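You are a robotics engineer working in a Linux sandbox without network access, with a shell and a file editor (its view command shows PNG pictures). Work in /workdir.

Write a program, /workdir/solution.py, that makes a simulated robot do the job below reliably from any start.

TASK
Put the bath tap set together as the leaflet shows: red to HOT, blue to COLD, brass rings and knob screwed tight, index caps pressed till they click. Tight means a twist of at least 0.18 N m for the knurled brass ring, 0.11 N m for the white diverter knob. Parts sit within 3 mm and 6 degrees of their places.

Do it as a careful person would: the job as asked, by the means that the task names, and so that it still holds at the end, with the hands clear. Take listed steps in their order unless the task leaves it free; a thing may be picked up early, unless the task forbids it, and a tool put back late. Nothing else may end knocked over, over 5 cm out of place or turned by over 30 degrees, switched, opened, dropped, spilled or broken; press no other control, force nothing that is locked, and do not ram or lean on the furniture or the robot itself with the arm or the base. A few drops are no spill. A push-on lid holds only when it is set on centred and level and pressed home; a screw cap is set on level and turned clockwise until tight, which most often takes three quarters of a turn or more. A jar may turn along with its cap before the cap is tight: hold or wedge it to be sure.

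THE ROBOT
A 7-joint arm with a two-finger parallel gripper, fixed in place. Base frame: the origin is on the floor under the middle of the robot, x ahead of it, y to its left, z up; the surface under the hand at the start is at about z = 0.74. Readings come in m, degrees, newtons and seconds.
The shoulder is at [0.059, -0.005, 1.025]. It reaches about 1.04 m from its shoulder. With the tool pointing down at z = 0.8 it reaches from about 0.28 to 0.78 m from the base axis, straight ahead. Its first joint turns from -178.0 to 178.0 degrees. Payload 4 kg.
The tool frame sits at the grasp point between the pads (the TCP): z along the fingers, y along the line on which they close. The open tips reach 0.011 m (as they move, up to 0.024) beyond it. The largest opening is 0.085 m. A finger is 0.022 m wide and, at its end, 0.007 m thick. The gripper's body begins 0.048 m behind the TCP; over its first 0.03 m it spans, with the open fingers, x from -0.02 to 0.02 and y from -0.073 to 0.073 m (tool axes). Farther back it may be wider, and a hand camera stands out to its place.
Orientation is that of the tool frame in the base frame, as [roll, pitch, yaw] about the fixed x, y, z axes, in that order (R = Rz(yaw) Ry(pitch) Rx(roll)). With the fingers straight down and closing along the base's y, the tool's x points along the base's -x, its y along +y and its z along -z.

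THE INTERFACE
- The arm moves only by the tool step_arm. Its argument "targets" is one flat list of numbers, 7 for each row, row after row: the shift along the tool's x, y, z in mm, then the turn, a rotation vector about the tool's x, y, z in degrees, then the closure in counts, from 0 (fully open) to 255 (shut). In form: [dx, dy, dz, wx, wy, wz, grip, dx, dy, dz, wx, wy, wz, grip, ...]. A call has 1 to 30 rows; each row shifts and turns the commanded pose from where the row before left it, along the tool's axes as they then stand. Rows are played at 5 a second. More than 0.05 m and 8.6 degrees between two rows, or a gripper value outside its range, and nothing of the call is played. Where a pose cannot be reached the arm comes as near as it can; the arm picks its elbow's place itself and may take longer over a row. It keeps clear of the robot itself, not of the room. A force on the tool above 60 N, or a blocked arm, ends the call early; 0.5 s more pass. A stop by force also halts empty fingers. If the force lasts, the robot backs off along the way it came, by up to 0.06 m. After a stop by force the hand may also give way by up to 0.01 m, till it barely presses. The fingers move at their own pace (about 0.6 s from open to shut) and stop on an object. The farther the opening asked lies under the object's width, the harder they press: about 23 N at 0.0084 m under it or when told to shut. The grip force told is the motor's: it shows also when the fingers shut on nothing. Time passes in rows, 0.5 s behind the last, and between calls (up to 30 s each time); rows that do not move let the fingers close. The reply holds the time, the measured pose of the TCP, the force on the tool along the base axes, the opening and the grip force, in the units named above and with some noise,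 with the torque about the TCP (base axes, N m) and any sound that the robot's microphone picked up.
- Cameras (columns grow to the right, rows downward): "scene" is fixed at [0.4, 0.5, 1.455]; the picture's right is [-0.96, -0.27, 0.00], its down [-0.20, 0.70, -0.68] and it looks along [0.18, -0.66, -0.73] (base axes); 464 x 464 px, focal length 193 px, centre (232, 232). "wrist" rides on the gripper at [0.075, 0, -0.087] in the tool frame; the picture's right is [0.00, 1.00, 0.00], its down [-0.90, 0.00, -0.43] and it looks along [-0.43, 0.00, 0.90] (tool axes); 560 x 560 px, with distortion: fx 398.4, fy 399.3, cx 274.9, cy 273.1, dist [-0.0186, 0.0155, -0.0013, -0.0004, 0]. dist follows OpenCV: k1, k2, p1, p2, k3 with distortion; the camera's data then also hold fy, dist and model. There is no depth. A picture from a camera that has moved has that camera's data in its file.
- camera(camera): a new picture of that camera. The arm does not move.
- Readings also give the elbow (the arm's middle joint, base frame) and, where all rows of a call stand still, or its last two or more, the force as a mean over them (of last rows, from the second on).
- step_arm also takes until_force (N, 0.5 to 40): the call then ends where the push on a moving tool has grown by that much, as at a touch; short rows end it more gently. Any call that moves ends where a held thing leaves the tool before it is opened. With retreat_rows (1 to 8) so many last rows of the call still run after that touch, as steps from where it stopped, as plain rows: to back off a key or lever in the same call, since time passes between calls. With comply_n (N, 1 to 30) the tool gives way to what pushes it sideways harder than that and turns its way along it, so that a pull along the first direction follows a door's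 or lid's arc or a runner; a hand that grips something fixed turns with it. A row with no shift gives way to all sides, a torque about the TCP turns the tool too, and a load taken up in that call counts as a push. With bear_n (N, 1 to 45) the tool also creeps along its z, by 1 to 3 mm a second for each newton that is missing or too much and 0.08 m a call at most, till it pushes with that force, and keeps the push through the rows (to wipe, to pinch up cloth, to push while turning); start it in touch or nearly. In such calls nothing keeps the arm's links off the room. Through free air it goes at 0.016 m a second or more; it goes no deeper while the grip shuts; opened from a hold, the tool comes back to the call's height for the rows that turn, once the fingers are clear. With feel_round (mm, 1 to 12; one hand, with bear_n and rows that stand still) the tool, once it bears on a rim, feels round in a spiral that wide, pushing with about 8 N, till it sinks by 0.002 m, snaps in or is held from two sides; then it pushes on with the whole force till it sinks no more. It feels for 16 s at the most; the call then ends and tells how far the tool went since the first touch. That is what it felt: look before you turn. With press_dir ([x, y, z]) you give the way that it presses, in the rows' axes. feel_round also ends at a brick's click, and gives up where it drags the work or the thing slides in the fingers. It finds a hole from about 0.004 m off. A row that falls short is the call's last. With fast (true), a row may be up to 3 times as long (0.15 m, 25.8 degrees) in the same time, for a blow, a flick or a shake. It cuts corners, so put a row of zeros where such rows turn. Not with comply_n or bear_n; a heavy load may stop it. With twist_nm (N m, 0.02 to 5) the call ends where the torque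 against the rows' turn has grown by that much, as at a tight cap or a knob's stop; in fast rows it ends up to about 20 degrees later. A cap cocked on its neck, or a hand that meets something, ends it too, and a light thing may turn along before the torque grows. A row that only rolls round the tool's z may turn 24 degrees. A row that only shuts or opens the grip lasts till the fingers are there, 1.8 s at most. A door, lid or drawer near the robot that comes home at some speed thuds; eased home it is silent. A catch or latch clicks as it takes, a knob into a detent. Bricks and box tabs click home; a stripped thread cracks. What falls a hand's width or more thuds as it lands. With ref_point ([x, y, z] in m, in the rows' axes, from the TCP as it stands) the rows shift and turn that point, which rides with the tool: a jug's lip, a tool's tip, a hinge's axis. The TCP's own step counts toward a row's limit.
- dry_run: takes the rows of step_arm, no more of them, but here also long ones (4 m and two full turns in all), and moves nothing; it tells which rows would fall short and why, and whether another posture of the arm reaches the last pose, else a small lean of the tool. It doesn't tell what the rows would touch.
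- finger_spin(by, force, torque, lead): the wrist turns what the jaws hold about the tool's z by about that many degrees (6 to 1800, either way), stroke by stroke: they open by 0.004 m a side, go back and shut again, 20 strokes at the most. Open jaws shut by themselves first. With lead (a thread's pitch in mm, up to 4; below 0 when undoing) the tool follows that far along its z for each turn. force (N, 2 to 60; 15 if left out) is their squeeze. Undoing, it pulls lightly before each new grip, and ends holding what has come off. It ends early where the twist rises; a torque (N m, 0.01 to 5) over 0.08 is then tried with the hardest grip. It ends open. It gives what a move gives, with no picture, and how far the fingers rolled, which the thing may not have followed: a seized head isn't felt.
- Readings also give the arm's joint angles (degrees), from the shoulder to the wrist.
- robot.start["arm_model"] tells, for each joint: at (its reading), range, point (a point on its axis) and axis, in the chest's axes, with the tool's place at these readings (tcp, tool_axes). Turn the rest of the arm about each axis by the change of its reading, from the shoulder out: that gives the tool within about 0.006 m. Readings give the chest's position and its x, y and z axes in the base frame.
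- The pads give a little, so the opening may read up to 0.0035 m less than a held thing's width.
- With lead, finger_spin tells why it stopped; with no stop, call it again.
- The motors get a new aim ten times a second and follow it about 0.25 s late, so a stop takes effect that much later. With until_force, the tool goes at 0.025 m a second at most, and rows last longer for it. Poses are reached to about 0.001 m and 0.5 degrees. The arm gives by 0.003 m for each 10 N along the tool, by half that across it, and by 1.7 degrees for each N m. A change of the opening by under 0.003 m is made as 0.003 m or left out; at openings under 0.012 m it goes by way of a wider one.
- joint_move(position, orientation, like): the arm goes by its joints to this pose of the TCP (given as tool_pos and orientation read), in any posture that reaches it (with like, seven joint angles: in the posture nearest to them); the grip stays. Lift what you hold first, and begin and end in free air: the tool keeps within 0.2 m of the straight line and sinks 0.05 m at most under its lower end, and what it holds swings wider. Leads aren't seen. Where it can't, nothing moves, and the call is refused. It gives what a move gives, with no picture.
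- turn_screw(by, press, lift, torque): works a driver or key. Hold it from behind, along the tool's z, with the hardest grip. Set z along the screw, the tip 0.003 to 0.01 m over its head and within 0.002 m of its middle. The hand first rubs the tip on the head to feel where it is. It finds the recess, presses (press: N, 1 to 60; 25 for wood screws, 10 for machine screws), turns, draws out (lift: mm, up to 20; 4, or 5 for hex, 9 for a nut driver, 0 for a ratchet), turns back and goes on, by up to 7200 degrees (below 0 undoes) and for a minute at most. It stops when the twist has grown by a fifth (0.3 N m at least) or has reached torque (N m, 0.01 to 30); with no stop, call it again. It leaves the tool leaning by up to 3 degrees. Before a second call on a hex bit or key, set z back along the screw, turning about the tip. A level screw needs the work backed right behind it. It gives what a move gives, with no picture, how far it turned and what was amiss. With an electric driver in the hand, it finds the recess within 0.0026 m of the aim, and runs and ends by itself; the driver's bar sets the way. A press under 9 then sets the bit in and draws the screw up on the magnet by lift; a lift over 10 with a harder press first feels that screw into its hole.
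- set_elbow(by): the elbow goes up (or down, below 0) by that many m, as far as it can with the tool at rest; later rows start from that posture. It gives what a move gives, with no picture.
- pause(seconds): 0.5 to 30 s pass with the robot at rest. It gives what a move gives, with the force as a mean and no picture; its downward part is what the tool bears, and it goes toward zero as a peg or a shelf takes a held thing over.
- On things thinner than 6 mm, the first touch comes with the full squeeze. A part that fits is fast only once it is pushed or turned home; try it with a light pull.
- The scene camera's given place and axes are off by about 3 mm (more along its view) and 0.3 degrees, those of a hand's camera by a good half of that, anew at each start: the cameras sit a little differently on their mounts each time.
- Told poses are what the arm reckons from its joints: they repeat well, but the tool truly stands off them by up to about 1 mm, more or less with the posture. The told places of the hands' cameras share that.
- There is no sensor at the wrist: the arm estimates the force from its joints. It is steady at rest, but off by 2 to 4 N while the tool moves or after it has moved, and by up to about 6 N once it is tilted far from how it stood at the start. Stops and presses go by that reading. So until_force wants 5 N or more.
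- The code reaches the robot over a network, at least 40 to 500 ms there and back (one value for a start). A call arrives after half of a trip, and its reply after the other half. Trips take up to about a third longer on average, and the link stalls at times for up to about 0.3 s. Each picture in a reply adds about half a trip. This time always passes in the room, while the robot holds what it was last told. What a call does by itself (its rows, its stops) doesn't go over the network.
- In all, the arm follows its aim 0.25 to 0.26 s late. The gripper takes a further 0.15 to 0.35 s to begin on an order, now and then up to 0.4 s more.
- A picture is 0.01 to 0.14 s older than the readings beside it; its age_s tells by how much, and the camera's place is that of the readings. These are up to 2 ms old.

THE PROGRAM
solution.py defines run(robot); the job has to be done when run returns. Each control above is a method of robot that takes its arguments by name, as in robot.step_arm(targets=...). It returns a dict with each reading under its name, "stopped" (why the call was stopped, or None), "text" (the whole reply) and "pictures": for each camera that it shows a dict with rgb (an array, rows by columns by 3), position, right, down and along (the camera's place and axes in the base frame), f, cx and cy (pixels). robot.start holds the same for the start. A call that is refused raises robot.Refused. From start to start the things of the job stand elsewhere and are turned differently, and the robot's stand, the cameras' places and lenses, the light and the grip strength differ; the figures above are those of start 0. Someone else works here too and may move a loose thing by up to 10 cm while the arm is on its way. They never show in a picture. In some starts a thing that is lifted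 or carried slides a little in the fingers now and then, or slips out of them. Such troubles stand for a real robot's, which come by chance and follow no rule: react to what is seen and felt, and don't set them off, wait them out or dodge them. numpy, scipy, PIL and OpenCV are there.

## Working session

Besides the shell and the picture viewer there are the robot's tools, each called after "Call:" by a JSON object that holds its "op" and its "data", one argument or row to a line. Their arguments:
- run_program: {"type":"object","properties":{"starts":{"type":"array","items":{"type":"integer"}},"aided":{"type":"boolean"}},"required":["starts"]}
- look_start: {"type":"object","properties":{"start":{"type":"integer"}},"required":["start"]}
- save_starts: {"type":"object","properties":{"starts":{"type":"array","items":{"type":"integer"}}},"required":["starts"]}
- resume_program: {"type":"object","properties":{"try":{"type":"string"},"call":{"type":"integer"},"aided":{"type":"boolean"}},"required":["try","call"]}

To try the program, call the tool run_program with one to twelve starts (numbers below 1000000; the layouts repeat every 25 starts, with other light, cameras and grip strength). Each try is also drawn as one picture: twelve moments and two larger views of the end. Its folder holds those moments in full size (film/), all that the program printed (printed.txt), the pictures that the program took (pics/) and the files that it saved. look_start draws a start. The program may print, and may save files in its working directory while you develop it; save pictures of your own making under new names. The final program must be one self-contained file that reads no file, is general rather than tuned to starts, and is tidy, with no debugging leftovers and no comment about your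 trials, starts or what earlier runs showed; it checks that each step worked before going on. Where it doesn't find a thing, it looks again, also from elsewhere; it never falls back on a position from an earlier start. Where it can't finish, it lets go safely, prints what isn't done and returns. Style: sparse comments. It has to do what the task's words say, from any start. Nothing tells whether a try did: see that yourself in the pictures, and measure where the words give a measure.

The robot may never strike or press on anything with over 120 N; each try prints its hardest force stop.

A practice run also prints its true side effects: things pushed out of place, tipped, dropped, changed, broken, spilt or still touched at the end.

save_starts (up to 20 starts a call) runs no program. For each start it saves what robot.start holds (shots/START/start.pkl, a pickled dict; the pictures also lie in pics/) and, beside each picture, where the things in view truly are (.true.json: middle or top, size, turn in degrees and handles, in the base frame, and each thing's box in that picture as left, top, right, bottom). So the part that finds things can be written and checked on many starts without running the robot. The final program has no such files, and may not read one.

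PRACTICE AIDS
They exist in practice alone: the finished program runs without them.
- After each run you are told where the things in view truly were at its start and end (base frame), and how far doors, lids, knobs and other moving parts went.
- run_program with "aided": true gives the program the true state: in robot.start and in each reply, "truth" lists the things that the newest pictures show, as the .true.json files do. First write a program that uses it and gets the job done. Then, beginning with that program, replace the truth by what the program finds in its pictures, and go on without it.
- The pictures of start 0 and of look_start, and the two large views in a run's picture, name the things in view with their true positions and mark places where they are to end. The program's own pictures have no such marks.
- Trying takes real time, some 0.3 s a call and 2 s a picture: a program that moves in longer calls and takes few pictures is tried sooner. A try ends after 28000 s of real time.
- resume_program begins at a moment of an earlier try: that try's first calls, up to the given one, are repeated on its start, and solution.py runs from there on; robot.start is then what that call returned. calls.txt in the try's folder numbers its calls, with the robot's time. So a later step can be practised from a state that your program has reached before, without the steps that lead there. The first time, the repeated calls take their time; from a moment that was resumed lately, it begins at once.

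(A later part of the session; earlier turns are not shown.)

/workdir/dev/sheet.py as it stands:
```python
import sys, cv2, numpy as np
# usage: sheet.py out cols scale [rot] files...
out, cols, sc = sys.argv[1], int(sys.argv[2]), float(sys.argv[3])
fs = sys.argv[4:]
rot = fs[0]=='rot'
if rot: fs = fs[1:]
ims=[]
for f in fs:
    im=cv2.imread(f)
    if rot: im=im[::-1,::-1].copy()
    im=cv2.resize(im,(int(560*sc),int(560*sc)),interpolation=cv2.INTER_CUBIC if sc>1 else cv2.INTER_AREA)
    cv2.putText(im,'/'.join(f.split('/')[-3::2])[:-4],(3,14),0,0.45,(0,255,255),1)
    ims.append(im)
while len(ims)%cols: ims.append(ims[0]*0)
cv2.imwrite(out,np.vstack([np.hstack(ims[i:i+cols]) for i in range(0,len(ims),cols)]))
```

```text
truly, at the start (base frame, m): bath tap body middle [0.563, 0.28, 0.802], turned -85.0 degrees; red tap cartridge middle [0.626, 0.467, 0.788], turned -85.0 degrees; chrome shroud middle [0.441, 0.553, 0.765], turned 1.0 degrees; cross handle middle [0.546, 0.459, 0.762], turned -40.0 degrees; blue tap cartridge middle [0.685, 0.103, 0.788], turned -162.0 degrees; chrome shroud middle [0.669, 0.02, 0.765], turned 94.0 degrees; cross handle middle [0.579, 0.101, 0.762], turned -40.0 degrees; black diverter collar middle [0.436, 0.302, 0.748], turned -52.0 degrees; knurled brass ring middle [0.618, 0.519, 0.761], turned -1.0 degrees; red index cap middle [0.416, 0.49, 0.75], turned -89.0 degrees; knurled brass ring middle [0.487, 0.076, 0.761], turned -59.0 degrees; blue index cap middle [0.511, 0.024, 0.756], turned -85.0 degrees; white diverter knob middle [0.406, -0.007, 0.754], turned 78.0 degrees; green work board middle [0.573, 0.281, 0.745], turned -85.0 degrees
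truly, at the end (base frame, m): bath tap body middle [0.563, 0.28, 0.802], turned -85.0 degrees; red tap cartridge middle [0.626, 0.467, 0.788], turned -85.0 degrees; chrome shroud middle [0.441, 0.553, 0.765], turned 1.0 degrees; cross handle middle [0.546, 0.459, 0.762], turned -40.0 degrees; blue tap cartridge middle [0.685, 0.103, 0.788], turned -162.0 degrees; chrome shroud middle [0.669, 0.02, 0.765], turned 94.0 degrees; cross handle middle [0.579, 0.101, 0.762], turned -40.0 degrees; black diverter collar middle [0.436, 0.302, 0.748], turned -52.0 degrees; knurled brass ring middle [0.618, 0.519, 0.761], turned -1.0 degrees; red index cap middle [0.416, 0.49, 0.75], turned -89.0 degrees; knurled brass ring middle [0.487, 0.076, 0.761], turned -59.0 degrees; blue index cap middle [0.511, 0.024, 0.756], turned -85.0 degrees; white diverter knob middle [0.406, -0.007, 0.754], turned 78.0 degrees; green work board middle [0.573, 0.281, 0.745], turned -85.0 degrees; tap leaflet middle [0.838, 0.197, 0.873], turned -91.0 degrees
survey dt 3.5 d 0.35 a 174 err [-0.1 -1.  -0.4]  [ 35.   13.   36.5  99.8 -11.1  55.1  10.8] [ 6. 12.  0. 99.  0. 54. -0.]
survey dt 1.6 d 0.13 a 16 err [-0.8  0.6  0.7]  [ 43.5  15.3  28.   95.7 -10.1  55.9   9.1] [22. 15.  0. 95. -0. 55.  0.]
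survey dt 1.5 d 0.14 a 14 err [-0.7  0.4  0.1]  [ 51.4  23.4  23.6  84.  -12.   60.    9.9] [36. 23.  0. 83.  0. 59. -0.]
survey dt 1.6 d 0.14 a 11 err [-1.1  0.5  0.4]  [ 56.6  35.4  20.2  63.7 -14.   68.    8.7] [46. 35.  0. 63. -0. 67. -0.]
survey dt 1.5 d 0.13 a 10 err [-0.6  0.3  0.2]  [ 60.9  44.7  16.7  48.4 -13.8  68.3   6.7] [55. 45.  0. 48. -0. 68.  0.]
body dt 2.8 d 0.34 a 29 err [ 0.   0.7 -0. ]  [ 40.5  37.2  23.1  76.7 -17.   59.3  12.3] [28. 36.  0. 76. -0. 58.  0.]
body dt 3.0 d 0.03 a 71 err [-0.3 -0.   0.9]  [ 43.6  49.9  38.3  58.8 -28.9  79.5 -53.3] [ 28.  47.   0.  58.   0.  75. -70.]
body dt 2.2 d 0.04 a 65 err [-0.2 -0.   0.5]  [  47.8   50.6   53.4   57.3  -38.4   87.3 -112.8] [  27.   44.    0.   56.   -0.   80. -134.]
body dt 4.1 d 0.02 a 165 err [ 0.6 -0.1  0.4]  [ 18.   49.6 -28.2  50.2  21.4  84.1  48.1] [29. 47.  0. 51. -0. 82. 59.]
body dt 2.1 d 0.04 a 65 err [-0.6  1.6  4.7]  [ 11.3  53.4 -42.5  55.4  33.2  81.7 107.2] [ 27.  47.   0.  57.   0.  76. 125.]
Traceback (most recent call last):
  File "solution.py", line 232, in run
    parts = [t for t in truth.values() if max(t['size'])<0.08]
                                              ~^^^^^^^^
KeyError: 'size'

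start 4: the program crashed; ended at 25 s after 20 calls; force stops 0; side effects: none; picture: runs/011_start4/film.png
truly, at the start (base frame, m): bath tap body middle [0.607, 0.242, 0.802], turned -16.0 degrees; red tap cartridge middle [0.716, 0.458, 0.788], turned -61.0 degrees; chrome shroud middle [0.61, 0.529, 0.765], turned 83.0 degrees; cross handle middle [0.63, 0.418, 0.762], turned -46.0 degrees; blue tap cartridge middle [0.741, 0.022, 0.788], turned -145.0 degrees; chrome shroud middle [0.655, -0.029, 0.765], turned -172.0 degrees; cross handle middle [0.621, 0.058, 0.762], turned -46.0 degrees; black diverter collar middle [0.555, 0.41, 0.758], turned -91.0 degrees; knurled brass ring middle [0.754, 0.517, 0.761], turned 72.0 degrees; red index cap middle [0.511, 0.473, 0.751], turned -14.0 degrees; knurled brass ring middle [0.757, -0.072, 0.758], turned -164.0 degrees; white diverter knob middle [0.547, 0.07, 0.762], turned -91.0 degrees
truly, at the end (base frame, m): bath tap body middle [0.607, 0.242, 0.802], turned -16.0 degrees; red tap cartridge middle [0.716, 0.458, 0.788], turned -61.0 degrees; chrome shroud middle [0.61, 0.529, 0.765], turned 83.0 degrees; cross handle middle [0.63, 0.418, 0.762], turned -46.0 degrees; blue tap cartridge middle [0.741, 0.022, 0.788], turned -145.0 degrees; chrome shroud middle [0.655, -0.029, 0.765], turned -172.0 degrees; cross handle middle [0.621, 0.058, 0.762], turned -46.0 degrees; black diverter collar middle [0.555, 0.41, 0.758], turned -91.0 degrees; knurled brass ring middle [0.754, 0.517, 0.761], turned 72.0 degrees; red index cap middle [0.511, 0.473, 0.751], turned -14.0 degrees; knurled brass ring middle [0.757, -0.072, 0.758], turned -164.0 degrees; white diverter knob middle [0.547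, 0.07, 0.762], turned -91.0 degrees; green work board middle [0.636, 0.238, 0.745], turned -91.0 degrees; tap leaflet middle [0.912, 0.29, 0.873], turned -94.0 degrees; yellow pyjama top middle [0.638, 0.701, 0.772], its own corners (two of the hem, then the upper outer ends) [[0.641, 0.622, 0.741], [0.634, 0.694, 0.741], [0.737, 0.748, 0.741], [0.56, 0.648, 0.741]], the middle of its top edge [0.662, 0.784, 0.745], 20% lying open
survey dt 3.0 d 0.47 a 135 err [ 0.5 -0.3  0.4]  [ 56.6  44.5  26.5  54.1 -23.6  60.3  12.2] [46. 43.  0. 53.  0. 58. -0.]
survey dt 1.8 d 0.11 a 13 err [ 0.1 -0.1 -0.2]  [ 48.7  43.5  27.7  50.1 -21.3  75.3  10.4] [38. 42.  0. 50. -0. 73.  0.]
survey dt 1.6 d 0.14 a 10 err [-0.7 -0.4  0.3]  [ 46.1  31.   32.6  73.8 -20.1  65.   14.3] [28. 29.  0. 73. -0. 63.  0.]
survey dt 1.5 d 0.14 a 13 err [-0.4  0.4  0.1]  [ 40.2  24.   38.4  86.2 -19.7  60.4  16.3] [15. 22.  0. 85. -0. 58.  0.]
survey dt 2.3 d 0.14 a 15 err [-0.6  1.   0.1]  [ 29.9  21.6  42.3  90.4 -19.1  59.1  16.4] [ 0. 19.  0. 89. -0. 57.  0.]
body dt 2.7 d 0.28 a 27 err [ 0.3 -0.6  0.3]  [ 42.6  39.7  30.1  73.7 -22.5  62.   15.5] [27. 38.  0. 73.  0. 59. -0.]
body dt 2.4 d 0.03 a 71 err [-0.1 -0.5  0. ]  [ 44.8  53.5  47.2  55.5 -36.5  83.3 -50.8] [ 27.  49.   0.  54.   0.  77. -70.]
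body dt 2.3 d 0.04 a 65 err [-0.5 -0.3  0.2]  [  47.1   54.6   60.7   52.9  -45.4   92.1 -111.3] [  26.   47.    0.   52.    0.   82. -134.]
body dt 5.0 d 0.02 a 165 err [-0.9  1.1 -0.8]  [ 17.7  52.  -29.5  45.8  23.   86.5  48.3] [28. 49.  0. 47.  0. 84. 59.]
body dt 2.2 d 0.04 a 65 err [-0.4  1.  -0.5]  [ 11.2  55.3 -42.8  52.1  34.2  82.8 108.1] [ 27.  49.   0.  53.   0.  78. 125.]
Traceback (most recent call last):
  File "solution.py", line 232, in run
    parts = [t for t in truth.values() if max(t['size'])<0.08]
                                              ~^^^^^^^^
KeyError: 'size'

start 5: the program crashed; ended at 28 s after 20 calls; force stops 0; side effects: none; picture: runs/011_start5/film.png
truly, at the start (base frame, m): bath tap body middle [0.394, -0.504, 0.802], turned -124.0 degrees; red tap cartridge middle [0.594, -0.434, 0.788], turned -33.0 degrees; chrome shroud middle [0.477, -0.185, 0.763], turned 142.0 degrees; cross handle middle [0.518, -0.332, 0.762], turned 56.0 degrees; blue tap cartridge middle [0.355, -0.725, 0.788], turned 119.0 degrees; chrome shroud middle [0.233, -0.734, 0.765], turned -20.0 degrees; cross handle middle [0.292, -0.652, 0.762], turned -79.0 degrees; black diverter collar middle [0.337, -0.323, 0.748], turned 174.0 degrees; knurled brass ring middle [0.566, -0.27, 0.761], turned -80.0 degrees; red index cap middle [0.669, -0.33, 0.756], turned 117.0 degrees; knurled brass ring middle [0.35, -0.796, 0.761], turned -137.0 degrees; blue index cap middle [0.137, -0.693, 0.756], turned -151.0 degrees; white diverter knob middle [0.236, -0.602, 0.762], turned -124.0 degrees; green work board middle [0.402, -0.509, 0.745], turned -124.0 degrees
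truly, at the end (base frame, m): bath tap body middle [0.394, -0.504, 0.802], turned -124.0 degrees; chrome shroud middle [0.477, -0.185, 0.763], turned 142.0 degrees; cross handle middle [0.518, -0.332, 0.762], turned 56.0 degrees; blue tap cartridge middle [0.355, -0.725, 0.788], turned 119.0 degrees; chrome shroud middle [0.233, -0.734, 0.765], turned -20.0 degrees; cross handle middle [0.292, -0.652, 0.762], turned -79.0 degrees; black diverter collar middle [0.337, -0.323, 0.748], turned 174.0 degrees; knurled brass ring middle [0.566, -0.27, 0.761], turned -80.0 degrees; knurled brass ring middle [0.35, -0.796, 0.761], turned -137.0 degrees; blue index cap middle [0.137, -0.693, 0.756], turned -151.0 degrees; white diverter knob middle [0.236, -0.602, 0.762], turned -124.0 degrees; green work board middle [0.402, -0.509, 0.745], turned -124.0 degrees; tap leaflet middle [0.617, -0.646, 0.873], turned -128.0 degrees
survey dt 2.6 d 0.29 a 103 err [ 0.  -0.2 -0.8]  [-88.7  45.1 -25.2  50.6  21.   67.7  -9.9] [-79.  43.   0.  51.   0.  66.  -0.]
survey dt 1.9 d 0.13 a 10 err [0.4 0.7 0.2]  [-83.2  37.3 -27.1  62.9  19.2  68.3 -11.6] [-70.  35.   0.  63.  -0.  67.   0.]
survey dt 2.1 d 0.14 a 11 err [-0.   0.3  0.4]  [-79.3  27.9 -33.3  80.3  19.1  61.8 -14.6] [-58.  24.   0.  81.   0.  60.  -0.]
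survey dt 1.9 d 0.14 a 14 err [-0.3  0.3  0.4]  [-71.5  22.7 -38.9  89.3  19.3  58.6 -16.1] [-45.  18.   0.  90.   0.  57.  -0.]
survey dt 2.1 d 0.13 a 15 err [-0.1  0.3 -0.3]  [-59.3  22.6 -42.5  90.5  20.2  58.6 -16.7] [-29.  17.   0.  91.   0.  56.  -0.]
body dt 3.2 d 0.29 a 26 err [1.6 1.4 0.5]  [-70.   43.7 -30.6  68.   24.1  63.9 -15.4] [-55.  40.   0.  69.   0.  61.  -0.]
body dt 3.5 d 0.03 a 71 err [0.5 0.4 0. ]  [-59.9  52.7 -13.7  47.5  11.   80.6 -75.1] [-55.  52.   0.  48.  -0.  80. -70.]
body dt 2.5 d 0.04 a 65 err [-0.2 -0.2 -0.4]  [ -48.9   50.    19.8   46.   -14.9   85.9 -127.2] [ -56.   50.    0.   45.    0.   85. -134.]
body dt 4.7 d 0.02 a 165 err [-0.1  0.3 -0.5]  [-65.9  57.6 -43.2  38.5  35.3  92.2  45.7] [-54.  52.   0.  40.  -0.  88.  59.]
body dt 2.6 d 0.04 a 65 err [-0.  -0.7 -0.1]  [-71.3  60.6 -53.7  45.9  44.6  88.2 106.2] [-55.  52.   0.  47.   0.  81. 125.]
Traceback (most recent call last):
  File "solution.py", line 232, in run
    parts = [t for t in truth.values() if max(t['size'])<0.08]
                                              ~^^^^^^^^
KeyError: 'size'

start 6: the program crashed; ended at 24 s after 20 calls; force stops 0; side effects: none; picture: runs/011_start6/film.png
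truly, at the start (base frame, m): bath tap body middle [0.199, -0.533, 0.802], turned -99.0 degrees; red tap cartridge middle [0.223, -0.705, 0.788], turned -103.0 degrees; chrome shroud middle [0.477, -0.7, 0.765], turned -30.0 degrees; cross handle middle [0.354, -0.604, 0.762], turned -143.0 degrees; blue tap cartridge middle [0.015, -0.669, 0.788], turned -8.0 degrees; chrome shroud middle [-0.092, -0.543, 0.765], turned 172.0 degrees; cross handle middle [-0.003, -0.555, 0.762], turned -143.0 degrees; black diverter collar middle [0.34, -0.474, 0.748], turned 64.0 degrees; knurled brass ring middle [0.438, -0.49, 0.757], turned 2.0 degrees; red index cap middle [0.46, -0.59, 0.756], turned -32.0 degrees; knurled brass ring middle [-0.116, -0.659, 0.761], turned 55.0 degrees; blue index cap middle [-0.084, -0.463, 0.756], turned 159.0 degrees; white diverter knob middle [-0.009, -0.485, 0.762], turned 81.0 degrees; green work board middle [0.174, -0.59, 0.745], turned 172.0 degrees
truly, at the end (base frame, m): bath tap body middle [0.199, -0.533, 0.802], turned -99.0 degrees; red tap cartridge middle [0.223, -0.705, 0.788], turned -103.0 degrees; chrome shroud middle [0.477, -0.7, 0.765], turned -30.0 degrees; cross handle middle [0.354, -0.604, 0.762], turned -143.0 degrees; blue tap cartridge middle [0.015, -0.669, 0.788], turned -8.0 degrees; chrome shroud middle [-0.092, -0.543, 0.765], turned 172.0 degrees; cross handle middle [-0.003, -0.555, 0.762], turned -143.0 degrees; black diverter collar middle [0.34, -0.474, 0.748], turned 64.0 degrees; knurled brass ring middle [0.438, -0.49, 0.757], turned 2.0 degrees; knurled brass ring middle [-0.116, -0.659, 0.761], turned 55.0 degrees; blue index cap middle [-0.084, -0.463, 0.756], turned 159.0 degrees; white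 diverter knob middle [-0.009, -0.485, 0.762], turned 81.0 degrees; green work board middle [0.174, -0.59, 0.745], turned 172.0 degrees; tap leaflet middle [0.164, -0.861, 0.873], turned 173.0 degrees
survey dt 2.8 d 0.26 a 122 err [-0.6 -0.4 -0.2]  [-72.1  48.1 -39.6  46.4  31.9  78.1 -13.9] [-58.  43.   0.  48.  -0.  74.   0.]
survey dt 1.8 d 0.14 a 10 err [0.3 1.  0.3]  [-90.4  35.2 -40.8  71.4  27.   66.7 -18.1] [-68.  30.   0.  72.   0.  63.  -0.]
survey dt 2.2 d 0.14 a 13 err [ 0.1 -0.6 -0.5]  [-106.9   26.9  -40.3   84.1   22.5   61.   -17.6] [-81.  22.   0.  85.   0.  58.  -0.]
survey dt 1.7 d 0.14 a 15 err [ 0.5 -0.5 -0.7]  [-121.    22.5  -36.6   89.    17.7   58.5  -14.8] [-96.  18.   0.  90.  -0.  57.   0.]
survey dt 1.5 d 0.13 a 15 err [ 0.5 -0.7 -0.2]  [-132.2   23.3  -31.8   86.6   15.8   59.1  -12.5] [-110.   20.    0.   88.   -0.   57.    0.]
body dt 2.2 d 0.37 a 39 err [ 2.  -0.2 -0.8]  [-94.3  36.5 -38.4  84.8  27.7  57.8 -21.6] [-72.  31.   0.  86.  -0.  53.   0.]
body dt 3.0 d 0.03 a 71 err [0.1 0.3 0.3]  [-81.6  42.1 -19.2  70.   13.4  69.9 -79.2] [-72.  41.   0.  70.   0.  69. -70.]
body dt 2.2 d 0.04 a 65 err [-0.4 -0.   0.4]  [ -75.2   37.9   -4.7   68.5    3.    73.7 -136.1] [ -73.   38.    0.   68.    0.   74. -134.]
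body dt 4.2 d 0.02 a 165 err [-0.3  0.3 -0.5]  [-92.9  48.6 -50.9  63.7  35.7  82.2  36.8] [-71.  40.   0.  65.   0.  76.  59.]
body dt 2.1 d 0.04 a 65 err [-0.2 -0.4  1. ]  [-99.1  56.2 -65.7  68.5  49.7  83.3  94. ] [-72.  41.   0.  70.   0.  69. 125.]
Traceback (most recent call last):
  File "solution.py", line 232, in run
    parts = [t for t in truth.values() if max(t['size'])<0.08]
                                              ~^^^^^^^^
KeyError: 'size'

start 7: the program crashed; ended at 21 s after 20 calls; force stops 0; side effects: none; picture: runs/011_start7/film.png
truly, at the start (base frame, m): bath tap body middle [0.624, 0.208, 0.802], turned -96.0 degrees; red tap cartridge middle [0.732, 0.401, 0.788], turned 49.0 degrees; chrome shroud middle [0.631, 0.524, 0.765], turned 60.0 degrees; cross handle middle [0.642, 0.387, 0.762], turned -51.0 degrees; blue tap cartridge middle [0.716, 0.04, 0.788], turned 24.0 degrees; chrome shroud middle [0.596, -0.061, 0.765], turned -96.0 degrees; cross handle middle [0.612, 0.014, 0.762], turned -89.0 degrees; knurled brass ring middle [0.795, 0.502, 0.757], turned -98.0 degrees; red index cap middle [0.528, 0.448, 0.751], turned -82.0 degrees; knurled brass ring middle [0.479, -0.06, 0.759], turned -85.0 degrees; white diverter knob middle [0.44, 0.029, 0.752], turned -81.0 degrees
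truly, at the end (base frame, m): bath tap body middle [0.624, 0.208, 0.802], turned -96.0 degrees; red tap cartridge middle [0.732, 0.401, 0.788], turned 49.0 degrees; chrome shroud middle [0.631, 0.524, 0.765], turned 60.0 degrees; cross handle middle [0.642, 0.387, 0.762], turned -51.0 degrees; blue tap cartridge middle [0.716, 0.04, 0.788], turned 24.0 degrees; chrome shroud middle [0.596, -0.061, 0.765], turned -96.0 degrees; cross handle middle [0.612, 0.014, 0.762], turned -89.0 degrees; black diverter collar middle [0.498, 0.159, 0.753], turned 76.0 degrees; knurled brass ring middle [0.795, 0.502, 0.757], turned -98.0 degrees; red index cap middle [0.528, 0.448, 0.751], turned -82.0 degrees; knurled brass ring middle [0.479, -0.06, 0.759], turned -85.0 degrees; white diverter knob middle [0.44, 0.029, 0.752], turned -81.0 degrees; green work board middle [0.634, 0.207, 0.745], turned -96.0 degrees; tap leaflet middle [0.911, 0.245, 0.873], turned -99.0 degrees
survey dt 2.9 d 0.36 a 137 err [ 0.4  0.1 -0.1]  [ 56.8  45.3  31.   53.9 -27.3  61.   13.8] [44. 44.  0. 53.  0. 58. -0.]
survey dt 1.4 d 0.11 a 12 err [ 0.1 -0.3 -0.2]  [ 49.8  42.6  32.   53.  -24.3  74.7  12.4] [37. 41.  0. 52.  0. 72. -0.]
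survey dt 1.5 d 0.14 a 10 err [-0.5 -0.5  0.1]  [ 50.   29.2  38.2  78.4 -22.2  64.   16.6] [27. 27.  0. 77.  0. 61. -0.]
survey dt 1.2 d 0.14 a 13 err [ 0.3 -0.   0.8]  [ 46.   20.1  44.1  92.6 -18.9  58.7  17. ] [14. 17.  0. 92. -0. 56.  0.]
survey dt 1.3 d 0.13 a 15 err [0.2 0.1 0.7]  [ 38.8  15.7  51.5  99.3 -17.5  56.7  17. ] [-1. 12.  0. 98. -0. 54.  0.]
body dt 2.4 d 0.25 a 20 err [ 0.9 -0.6  1.1]  [ 37.   42.6  36.8  70.5 -28.2  65.2  18.8] [19. 40.  0. 70.  0. 61.  0.]
body dt 2.8 d 0.03 a 71 err [0.6 0.5 0.3]  [ 36.2  56.7  51.   50.  -40.3  87.3 -50.8] [ 19.  51.   0.  49.   0.  80. -70.]
body dt 2.0 d 0.04 a 65 err [ 0.2  0.7 -0.6]  [  38.5   57.2   64.4   48.9  -49.3   94.6 -111.8] [  18.   49.    0.   47.    0.   84. -134.]
body dt 3.8 d 0.02 a 165 err [ 0.1  0.3 -0.7]  [  8.1  55.8 -38.5  40.8  30.8  90.1  46.6] [20. 52.  0. 42. -0. 87. 59.]
body dt 2.0 d 0.04 a 65 err [ 0.7 -0.1  0.4]  [  2.8  58.9 -49.5  47.3  40.5  86.6 106.8] [ 19.  51.   0.  49.   0.  80. 125.]
Traceback (most recent call last):
  File "solution.py", line 232, in run
    parts = [t for t in truth.values() if max(t['size'])<0.08]
                                              ~^^^^^^^^
KeyError: 'size'

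start 8: the program crashed; ended at 30 s after 19 calls; force stops 0; side effects: none; picture: runs/011_start8/film.png
truly, at the start (base frame, m): bath tap body middle [0.575, 0.292, 0.802], turned -78.0 degrees; red tap cartridge middle [0.652, 0.513, 0.788], turned 31.0 degrees; chrome shroud middle [0.65, 0.632, 0.761], turned 100.0 degrees; cross handle middle [0.538, 0.468, 0.762], turned -33.0 degrees; blue tap cartridge middle [0.735, 0.109, 0.788], turned -146.0 degrees; chrome shroud middle [0.63, 0.027, 0.765], turned -78.0 degrees; cross handle middle [0.612, 0.116, 0.762], turned -33.0 degrees; black diverter collar middle [0.42, 0.416, 0.748], turned 17.0 degrees; knurled brass ring middle [0.578, 0.586, 0.761], turned 72.0 degrees; red index cap middle [0.508, 0.561, 0.756], turned -26.0 degrees; knurled brass ring middle [0.508, 0.092, 0.761], turned -165.0 degrees; blue index cap middle [0.57, -0.031, 0.756], turned -124.0 degrees; white diverter knob middle [0.545, 0.024, 0.762], turned -6.0 degrees; folded pyjama top middle [0.675, -0.162, 0.771], turned -77.0 degrees; folded pyjama top middle [0.684, -0.156, 0.75], turned -80.0 degrees
truly, at the end (base frame, m): bath tap body middle [0.575, 0.292, 0.802], turned -78.0 degrees; red tap cartridge middle [0.652, 0.513, 0.788], turned 31.0 degrees; chrome shroud middle [0.65, 0.632, 0.761], turned 100.0 degrees; cross handle middle [0.538, 0.468, 0.762], turned -33.0 degrees; blue tap cartridge middle [0.735, 0.109, 0.788], turned -146.0 degrees; chrome shroud middle [0.63, 0.027, 0.765], turned -78.0 degrees; cross handle middle [0.612, 0.116, 0.762], turned -33.0 degrees; black diverter collar middle [0.42, 0.416, 0.748], turned 17.0 degrees; knurled brass ring middle [0.578, 0.586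, 0.761], turned 72.0 degrees; red index cap middle [0.508, 0.561, 0.756], turned -26.0 degrees; knurled brass ring middle [0.508, 0.092, 0.761], turned -165.0 degrees; blue index cap middle [0.57, -0.031, 0.756], turned -124.0 degrees; white diverter knob middle [0.545, 0.024, 0.762], turned -6.0 degrees; green work board middle [0.585, 0.294, 0.745], turned -78.0 degrees; tap leaflet middle [0.85, 0.369, 0.873], turned -82.0 degrees
survey dt 3.8 d 0.23 a 170 err [-0.1 -0.4 -0.4]  [ 6.8 15.  -3.6 94.8  1.2 55.1 -0.8] [10. 15.  0. 95. -0. 55.  0.]
survey dt 2.0 d 0.13 a 15 err [-0.3  0.8 -0.5]  [18.1 17.9 -9.8 91.   4.2 56.8 -3.6] [25. 17.  0. 92.  0. 56. -0.]
survey dt 2.9 d 0.14 a 14 err [-0.1 -0.8  0.8]  [ 29.6  25.1 -14.3  80.7   7.8  60.   -5.8] [39. 24.  0. 81. -0. 60.  0.]
survey dt 3.0 d 0.14 a 11 err [-0.5  0.2  0.4]  [ 42.   37.1 -16.2  60.9  11.4  68.2  -6.7] [50. 36.  0. 61.  0. 68. -0.]
survey dt 2.2 d 0.13 a 10 err [-0.3 -0.1  0.4]  [ 52.   46.1 -16.8  46.7  14.   68.4  -6.1] [58. 45.  0. 47.  0. 68.  0.]
body dt 3.4 d 0.37 a 31 err [-0.1  0.8  0.1]  [ 23.   39.3 -10.2  71.2   7.6  60.2  -5. ] [28. 39.  0. 72. -0. 60.  0.]
body dt 3.6 d 0.03 a 71 err [-0.1  0.3  0.1]  [ 31.1  49.9   6.7  51.8  -5.3  78.6 -67. ] [ 29.  50.   0.  52.   0.  78. -70.]
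body dt 2.7 d 0.04 a 65 err [-0.5  0.1  1. ]  [  35.7   47.8   20.8   50.4  -15.2   83.9 -126.4] [  28.   48.    0.   50.    0.   83. -134.]
body dt 4.9 d 0.02 a 165 err [-0.1 -0.3 -0.8]  [ 17.5  54.4 -37.6  43.7  29.7  88.7  46. ] [29. 50.  0. 44.  0. 85. 59.]
Traceback (most recent call last):
  File "solution.py", line 231, in run
    shot('body', best_view(B, dist, spin, lean, off=6))
    ~~~~^^^^^^^^^^^^^^^^^^^^^^^^^^^^^^^^^^^^^^^^^^^^^^^
  File "solution.py", line 217, in shot
    st = arm.move(pose, rest=1, **kw)
  File "solution.py", line 176, in move
    stopped = self.play(rows + [self.row()] * rest, **options)
  File "solution.py", line 146, in play
    stopped = self.read(self.robot.step_arm(targets=targets, **options))
                        ~~~~~~~~~~~~~~~~~~~^^^^^^^^^^^^^^^^^^^^^^^^^^^^
Refused: -113026.40373272049 is not a number from -1500 to 1500

start 9: the program crashed; ended at 24 s after 20 calls; force stops 0; side effects: none; picture: runs/011_start9/film.png
truly, at the start (base frame, m): bath tap body middle [0.557, 0.08, 0.802], turned -179.0 degrees; red tap cartridge middle [0.724, -0.042, 0.788], turned -138.0 degrees; chrome shroud middle [0.757, 0.349, 0.765], turned 153.0 degrees; cross handle middle [0.7, 0.269, 0.762], turned 135.0 degrees; blue tap cartridge middle [0.757, 0.055, 0.788], turned -67.0 degrees; chrome shroud middle [0.607, -0.218, 0.765], turned 129.0 degrees; cross handle middle [0.619, -0.121, 0.762], turned -58.0 degrees; black diverter collar middle [0.625, 0.237, 0.758], turned -103.0 degrees; knurled brass ring middle [0.834, 0.312, 0.761], turned 135.0 degrees; red index cap middle [0.631, 0.376, 0.756], turned -145.0 degrees; knurled brass ring middle [0.691, -0.193, 0.761], turned 73.0 degrees; blue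 index cap middle [0.535, -0.143, 0.756], turned -99.0 degrees; white diverter knob middle [0.522, -0.097, 0.762], turned -114.0 degrees; green work board middle [0.67, 0.052, 0.745], turned -103.0 degrees
truly, at the end (base frame, m): bath tap body middle [0.557, 0.08, 0.802], turned -179.0 degrees; red tap cartridge middle [0.724, -0.042, 0.788], turned -138.0 degrees; chrome shroud middle [0.757, 0.349, 0.765], turned 153.0 degrees; cross handle middle [0.7, 0.269, 0.762], turned 135.0 degrees; blue tap cartridge middle [0.757, 0.055, 0.788], turned -67.0 degrees; chrome shroud middle [0.607, -0.218, 0.765], turned 129.0 degrees; cross handle middle [0.619, -0.121, 0.762], turned -58.0 degrees; black diverter collar middle [0.625, 0.237, 0.758], turned -103.0 degrees; knurled brass ring middle [0.834, 0.312, 0.761], turned 135.0 degrees; red index cap middle [0.631, 0.376, 0.756], turned -145.0 degrees; knurled brass ring middle [0.691, -0.193, 0.761], turned 73.0 degrees; white diverter knob middle [0.522, -0.097, 0.762], turned -114.0 degrees; green work board middle [0.67, 0.052, 0.745], turned -103.0 degrees; tap leaflet middle [0.911, 0.015, 0.873], turned -101.0 degrees
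survey dt 3.8 d 0.17 a 163 err [ 0.1 -0.5 -0. ]  [133.1 -24.7 139.9  86.9  19.8  59.8 -13.8] [-17.  21.   0.  86.  -0.  58.   0.]
survey dt 1.7 d 0.14 a 15 err [-0.7  0.2 -0.1]  [145.2 -25.  135.7  87.9  22.3  60.  -15.8] [-3. 21.  0. 87.  0. 58. -0.]
survey dt 1.6 d 0.14 a 14 err [-0.4 -0.2 -0.7]  [160.7 -30.8 133.6  80.8  26.8  63.6 -17.8] [11. 25.  0. 80. -0. 60.  0.]
survey dt 1.7 d 0.14 a 12 err [-0.3 -0.1  0.1]  [175.6 -43.  124.5  65.3  39.9  73.6 -22.1] [23. 35.  0. 64.  0. 67. -0.]
survey dt 1.9 d 0.13 a 11 err [ -4.5 -79.5   3.1]  [175.5 -58.7  92.1  63.1  70.3  87.9 -33.7] [32. 41.  0. 55. -0. 64.  0.]
body dt 1.9 d 0.29 a 23 err [-0.3  0.4 -0.3]  [136.  -57.4  86.3 101.7  65.2  80.4 -53.8] [  5.  23.   0. 100.  -0.  48.   0.]
body dt 2.3 d 0.03 a 71 err [0.4 0.7 0.2]  [ 145.   -53.   104.3   88.    51.7   79.8 -110.2] [  5.  32.   0.  87.  -0.  62. -70.]
body dt 2.0 d 0.04 a 65 err [-0.6 -0.2  0.3]  [ 146.3  -41.3  117.1   86.3   37.5   75.4 -163.7] [   4.   29.    0.   84.    0.   67. -134.]
body dt 4.2 d 0.02 a 165 err [-0.1 -0.2 -0.7]  [147.  -67.   79.3  82.9  67.8 102.5   9.9] [ 6. 31.  0. 81. -0. 68. 59.]
body dt 2.2 d 0.04 a 65 err [ 0.2 -0.4 -0.6]  [146.2 -75.6  73.4  87.7  75.4 106.5  71.3] [  4.  32.   0.  86.   0.  62. 125.]
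Traceback (most recent call last):
  File "solution.py", line 232, in run
    parts = [t for t in truth.values() if max(t['size'])<0.08]
                                              ~^^^^^^^^
KeyError: 'size'

start 10: the program crashed; ended at 31 s after 20 calls; force stops 0; side effects: none; picture: runs/011_start10/film.png
truly, at the start (base frame, m): bath tap body middle [0.274, -0.531, 0.802], turned -147.0 degrees; red tap cartridge middle [0.405, -0.597, 0.788], turned 26.0 degrees; chrome shroud middle [0.412, -0.284, 0.761], turned 38.0 degrees; cross handle middle [0.457, -0.432, 0.762], turned -130.0 degrees; blue tap cartridge middle [0.171, -0.688, 0.788], turned 149.0 degrees; chrome shroud middle [0.048, -0.68, 0.765], turned -147.0 degrees; cross handle middle [0.123, -0.63, 0.762], turned -102.0 degrees; black diverter collar middle [0.375, -0.375, 0.758], turned -147.0 degrees; knurled brass ring middle [0.562, -0.423, 0.761], turned -137.0 degrees; red index cap middle [0.535, -0.492, 0.756], turned -68.0 degrees; knurled brass ring middle [0.09, -0.724, 0.761], turned 122.0 degrees; blue index cap middle [0.031, -0.543, 0.746], turned 179.0 degrees; white diverter knob middle [0.115, -0.772, 0.762], turned 53.0 degrees; green work board middle [0.279, -0.54, 0.745], turned -147.0 degrees
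truly, at the end (base frame, m): bath tap body middle [0.274, -0.531, 0.802], turned -147.0 degrees; red tap cartridge middle [0.405, -0.597, 0.788], turned 26.0 degrees; chrome shroud middle [0.412, -0.284, 0.761], turned 38.0 degrees; cross handle middle [0.457, -0.432, 0.762], turned -130.0 degrees; blue tap cartridge middle [0.171, -0.688, 0.788], turned 149.0 degrees; chrome shroud middle [0.048, -0.68, 0.765], turned -147.0 degrees; cross handle middle [0.123, -0.63, 0.762], turned -102.0 degrees; black diverter collar middle [0.375, -0.375, 0.758], turned -147.0 degrees; knurled brass ring middle [0.562, -0.423, 0.761], turned -137.0 degrees; red index cap middle [0.535, -0.492, 0.756], turned -68.0 degrees; knurled brass ring middle [0.09, -0.724, 0.761], turned 122.0 degrees; blue index cap middle [0.031, -0.543, 0.746], turned 179.0 degrees; white diverter knob middle [0.115, -0.772, 0.762], turned 53.0 degrees; green work board middle [0.279, -0.54, 0.745], turned -147.0 degrees; tap leaflet middle [0.447, -0.747, 0.873], turned -149.0 degrees
survey dt 2.4 d 0.18 a 90 err [-0.1  0.  -0.6]  [-98.   36.  -14.5  62.7  10.4  67.6  -6.4] [-91.  35.   0.  63.   0.  67.  -0.]
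survey dt 2.3 d 0.14 a 12 err [-0.4 -0.1  0.5]  [-92.2  26.3 -20.2  79.7  11.3  60.5  -8.2] [-79.  25.   0.  80.  -0.  60.   0.]
survey dt 2.5 d 0.14 a 14 err [ 0.5  0.6 -0. ]  [-83.6  21.7 -26.2  87.6  12.7  58.1 -10.3] [-65.  20.   0.  88.   0.  57.  -0.]
survey dt 2.4 d 0.13 a 15 err [ 0.3 -0.1  0.3]  [-71.2  22.  -29.6  87.9  14.3  58.3 -11.9] [-50.  19.   0.  89.  -0.  57.   0.]
survey dt 2.5 d 0.14 a 14 err [ 0.  -0.  -0.3]  [-58.1  27.8 -34.5  80.9  19.8  61.7 -15.1] [-36.  24.   0.  82.   0.  59.  -0.]
body dt 3.7 d 0.32 a 31 err [ 0.7 -0.  -0.2]  [-80.   38.3 -22.8  75.7  17.   58.9 -11.8] [-67.  36.   0.  76.   0.  58.  -0.]
body dt 3.9 d 0.03 a 71 err [-0.   0.2  0.2]  [-69.4  47.   -5.   58.    4.   75.1 -72.3] [-67.  47.   0.  58.  -0.  75. -70.]
body dt 2.8 d 0.04 a 65 err [-0.3 -0.4  0. ]  [ -64.1   44.2    9.5   56.4   -6.6   79.7 -130.4] [ -68.   44.    0.   56.    0.   80. -134.]
body dt 5.1 d 0.02 a 165 err [-0.7 -0.3  0.1]  [-81.7  52.6 -42.9  50.   32.5  86.8  43. ] [-66.  47.   0.  51.   0.  82.  59.]
body dt 2.9 d 0.04 a 65 err [ 0.2 -1.1 -0.3]  [-87.4  57.2 -55.1  55.8  43.8  84.6 102.3] [-67.  47.   0.  57.   0.  75. 125.]
Traceback (most recent call last):
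  File "solution.py", line 232, in run
    parts = [t for t in truth.values() if max(t['size'])<0.08]
                                              ~^^^^^^^^
KeyError: 'size'

start 11: the program crashed; ended at 23 s after 20 calls; force stops 0; side effects: none; picture: runs/011_start11/film.png
truly, at the start (base frame, m): bath tap body middle [0.285, -0.524, 0.802], turned -150.0 degrees; red tap cartridge middle [0.5, -0.544, 0.788], turned 106.0 degrees; chrome shroud middle [0.611, -0.498, 0.762], turned -122.0 degrees; cross handle middle [0.475, -0.431, 0.762], turned -126.0 degrees; blue tap cartridge middle [0.183, -0.726, 0.788], turned -147.0 degrees; chrome shroud middle [0.039, -0.684, 0.765], turned -114.0 degrees; cross handle middle [0.137, -0.64, 0.762], turned -62.0 degrees; black diverter collar middle [0.323, -0.344, 0.748], turned -158.0 degrees; knurled brass ring middle [0.523, -0.293, 0.761], turned -28.0 degrees; red index cap middle [0.604, -0.396, 0.75], turned 121.0 degrees; knurled brass ring middle [0.097, -0.736, 0.761], turned 10.0 degrees; blue index cap middle [0.061, -0.597, 0.756], turned -56.0 degrees; white diverter knob middle [0.1, -0.545, 0.762], turned -150.0 degrees; yellow pyjama top middle [0.685, -0.291, 0.772], its own corners (two of the hem, then the upper outer ends) [[0.619, -0.335, 0.741], [0.677, -0.291, 0.741], [0.777, -0.351, 0.741], [0.599, -0.252, 0.741]], the middle of its top edge [0.768, -0.268, 0.745], 20% lying open
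truly, at the end (base frame, m): bath tap body middle [0.285, -0.524, 0.802], turned -150.0 degrees; red tap cartridge middle [0.5, -0.544, 0.788], turned 106.0 degrees; chrome shroud middle [0.611, -0.498, 0.762], turned -122.0 degrees; blue tap cartridge middle [0.183, -0.726, 0.788], turned -147.0 degrees; chrome shroud middle [0.039, -0.684, 0.765], turned -114.0 degrees; cross handle middle [0.137, -0.64, 0.762], turned -62.0 degrees; knurled brass ring middle [0.097, -0.736, 0.761], turned 10.0 degrees; blue index cap middle [0.061, -0.597, 0.756], turned -56.0 degrees; white diverter knob middle [0.1, -0.545, 0.762], turned -150.0 degrees; green work board middle [0.29, -0.533, 0.745], turned -150.0 degrees; tap leaflet middle [0.344, -0.814, 0.873], turned -156.0 degrees
survey dt 3.2 d 0.24 a 138 err [0.  0.  0.3]  [-81.5  38.8 -71.6  83.7  45.2  71.1 -34.1] [-42.  22.   0.  85.   0.  58.  -0.]
survey dt 1.5 d 0.14 a 15 err [ 0.1  0.1 -0.3]  [-99.5  35.4 -72.3  88.7  42.4  68.3 -34. ] [-57.  18.   0.  90.   0.  57.  -0.]
survey dt 1.5 d 0.13 a 15 err [-0.1  0.2  0.6]  [-112.2   35.9  -69.8   86.3   42.    68.6  -33.1] [-72.  20.   0.  88.  -0.  57.   0.]
survey dt 1.3 d 0.14 a 13 err [-0.5 -0.5 -0. ]  [-118.4   40.4  -64.6   76.2   43.4   71.8  -30.1] [-85.  26.   0.  78.  -0.  61.   0.]
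survey dt 1.5 d 0.14 a 11 err [-0.   0.6 -0.1]  [-118.8   48.3  -58.9   57.1   45.8   78.4  -23.8] [-96.  38.   0.  58.  -0.  69.   0.]
body dt 2.7 d 0.33 a 30 err [ 0.1  0.3 -0.5]  [-95.5  50.  -61.6  75.2  48.6  70.6 -32.2] [-66.  36.   0.  77.   0.  57.  -0.]
body dt 2.9 d 0.03 a 71 err [0.8 0.1 0.2]  [-83.4  53.5 -44.2  57.   34.6  81.1 -89.2] [-66.  47.   0.  58.  -0.  75. -70.]
body dt 2.0 d 0.04 a 65 err [1.  0.9 0.3]  [ -77.4   46.2  -24.4   56.    17.6   80.8 -144.5] [ -67.   44.    0.   56.    0.   79. -134.]
body dt 4.2 d 0.02 a 165 err [-0.2  0.6 -0.3]  [-85.3  58.  -62.6  50.5  48.8  92.2  35.8] [-65.  46.   0.  52.  -0.  82.  59.]
body dt 2.0 d 0.04 a 65 err [1.8 1.1 4.4]  [-89.6  63.1 -72.8  56.3  58.6  91.7  95.8] [-66.  47.   0.  58.   0.  75. 125.]
Traceback (most recent call last):
  File "solution.py", line 232, in run
    parts = [t for t in truth.values() if max(t['size'])<0.08]
                                              ~^^^^^^^^
KeyError: 'size'
```

```bash
cd /workdir && ls runs && cat runs/011_start0/printed.txt | cut -c1-220
```

```text
002_start1
003_start1
004_start1
005_start1
006_start1
007_start1
008_start1
009_start1
010_start1
011_start0
011_start1
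011_start10
011_start11
011_start2
011_start3
011_start4
011_start5
011_start6
011_start7
011_start8
011_start9
survey dt 3.5 d 0.15 a 158 err [0.4 0.2 0.6]  [-24.4  10.9  -3.1 100.1   0.8  54.2  -0.7] [-22.  11.   0. 100.  -0.  54.   0.]
survey dt 2.2 d 0.13 a 17 err [ 0.   0.8 -0.1]  [-15.7  12.1 -13.1  99.    3.9  54.3  -3.7] [-5. 11.  0. 99.  0. 54. -0.]
survey dt 2.3 d 0.13 a 15 err [ 0.1 -0.1 -0.5]  [ -3.2  18.8 -18.4  90.6   8.1  56.8  -6.7] [10. 18.  0. 91.  0. 56. -0.]
survey dt 2.2 d 0.14 a 12 err [-0.2  0.3 -0.4]  [ 10.   29.7 -20.7  74.5  12.5  62.7  -8.8] [22. 28.  0. 75.  0. 62. -0.]
survey dt 2.4 d 0.14 a 9 err [-0.3 -0.4 -0.6]  [ 24.1  45.3 -20.2  46.2  16.2  75.5  -7.2] [32. 44.  0. 47.  0. 74. -0.]
body dt 3.5 d 0.37 a 32 err [0.6 0.3 0.2]  [ -7.9  34.4 -14.   80.7  10.4  56.   -7.6] [ 0. 33.  0. 81.  0. 55. -0.]
body dt 3.6 d 0.03 a 71 err [-0.1 -1.5  0. ]  [  1.7  43.7   2.9  64.3  -2.1  72.2 -68.5] [  1.  44.   0.  64.   0.  72. -70.]
body dt 2.8 d 0.04 a 65 err [-0.3 -0.4  0.2]  [   8.6   41.4   19.1   62.9  -12.6   77.6 -126. ] [  -0.   41.    0.   62.   -0.   77. -134.]
body dt 4.7 d 0.02 a 165 err [ 0.1 -1.2  0.5]  [-16.3  49.3 -43.   57.3  31.3  83.3  41.3] [ 1. 43.  0. 58. -0. 79. 59.]
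body dt 2.8 d 0.04 a 65 err [ 1.  -0.5  0.6]  [-22.5  54.8 -56.2  62.6  43.3  81.8 100. ] [  0.  44.   0.  64.   0.  72. 125.]
Traceback (most recent call last):
  File "solution.py", line 232, in run
    parts = [t for t in truth.values() if max(t['size'])<0.08]
                                              ~^^^^^^^^
KeyError: 'size'
```

```bash
cd /workdir && ls runs/011_start0/pics | head -30; cat runs/011_start0/pics/002_wrist.json; python3 dev/sheet.py v/a.png 5 0.68 runs/011_start{0,7,9}/pics/0{02,04,06,08,10}_wrist.png runs/011_start4/pics/0{12,14,16,18,20}_wrist.png
```

```text
000_scene.json
000_scene.png
000_wrist.json
000_wrist.png
002_wrist.json
002_wrist.png
005_wrist.json
005_wrist.png
007_wrist.json
007_wrist.png
009_wrist.json
009_wrist.png
012_wrist.json
012_wrist.png
014_wrist.json
014_wrist.png
017_wrist.json
017_wrist.png
019_wrist.json
019_wrist.png
022_wrist.json
022_wrist.png
024_wrist.json
024_wrist.png
{"position": [0.5258, -0.1841, 1.1314], "right": [-0.3693, -0.9293, 0.0009], "down": [-0.9136, 0.3632, 0.1834], "along": [-0.1708, 0.0669, -0.9831], "f": 398.4, "cx": 274.9, "cy": 273.1, "fy": 399.3, "dist": [-0.0186, 0.0155, -0.0013, -0.0004, 0], "model": "radial", "age_s": 0.043}[ WARN:0@0.024] global loadsave.cpp:275 findDecoder imread_('runs/011_start0/pics/004_wrist.png'): can't open/read file: check file path/integrity
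Traceback (most recent call last):
  File "/workdir/dev/sheet.py", line 11, in <module>
    im=cv2.resize(im,(int(560*sc),int(560*sc)),interpolation=cv2.INTER_CUBIC if sc>1 else cv2.INTER_AREA)
cv2.error: OpenCV(4.12.0) /io/opencv/modules/imgproc/src/resize.cpp:4208: error: (-215:Assertion failed) !ssize.empty() in function 'resize'
```

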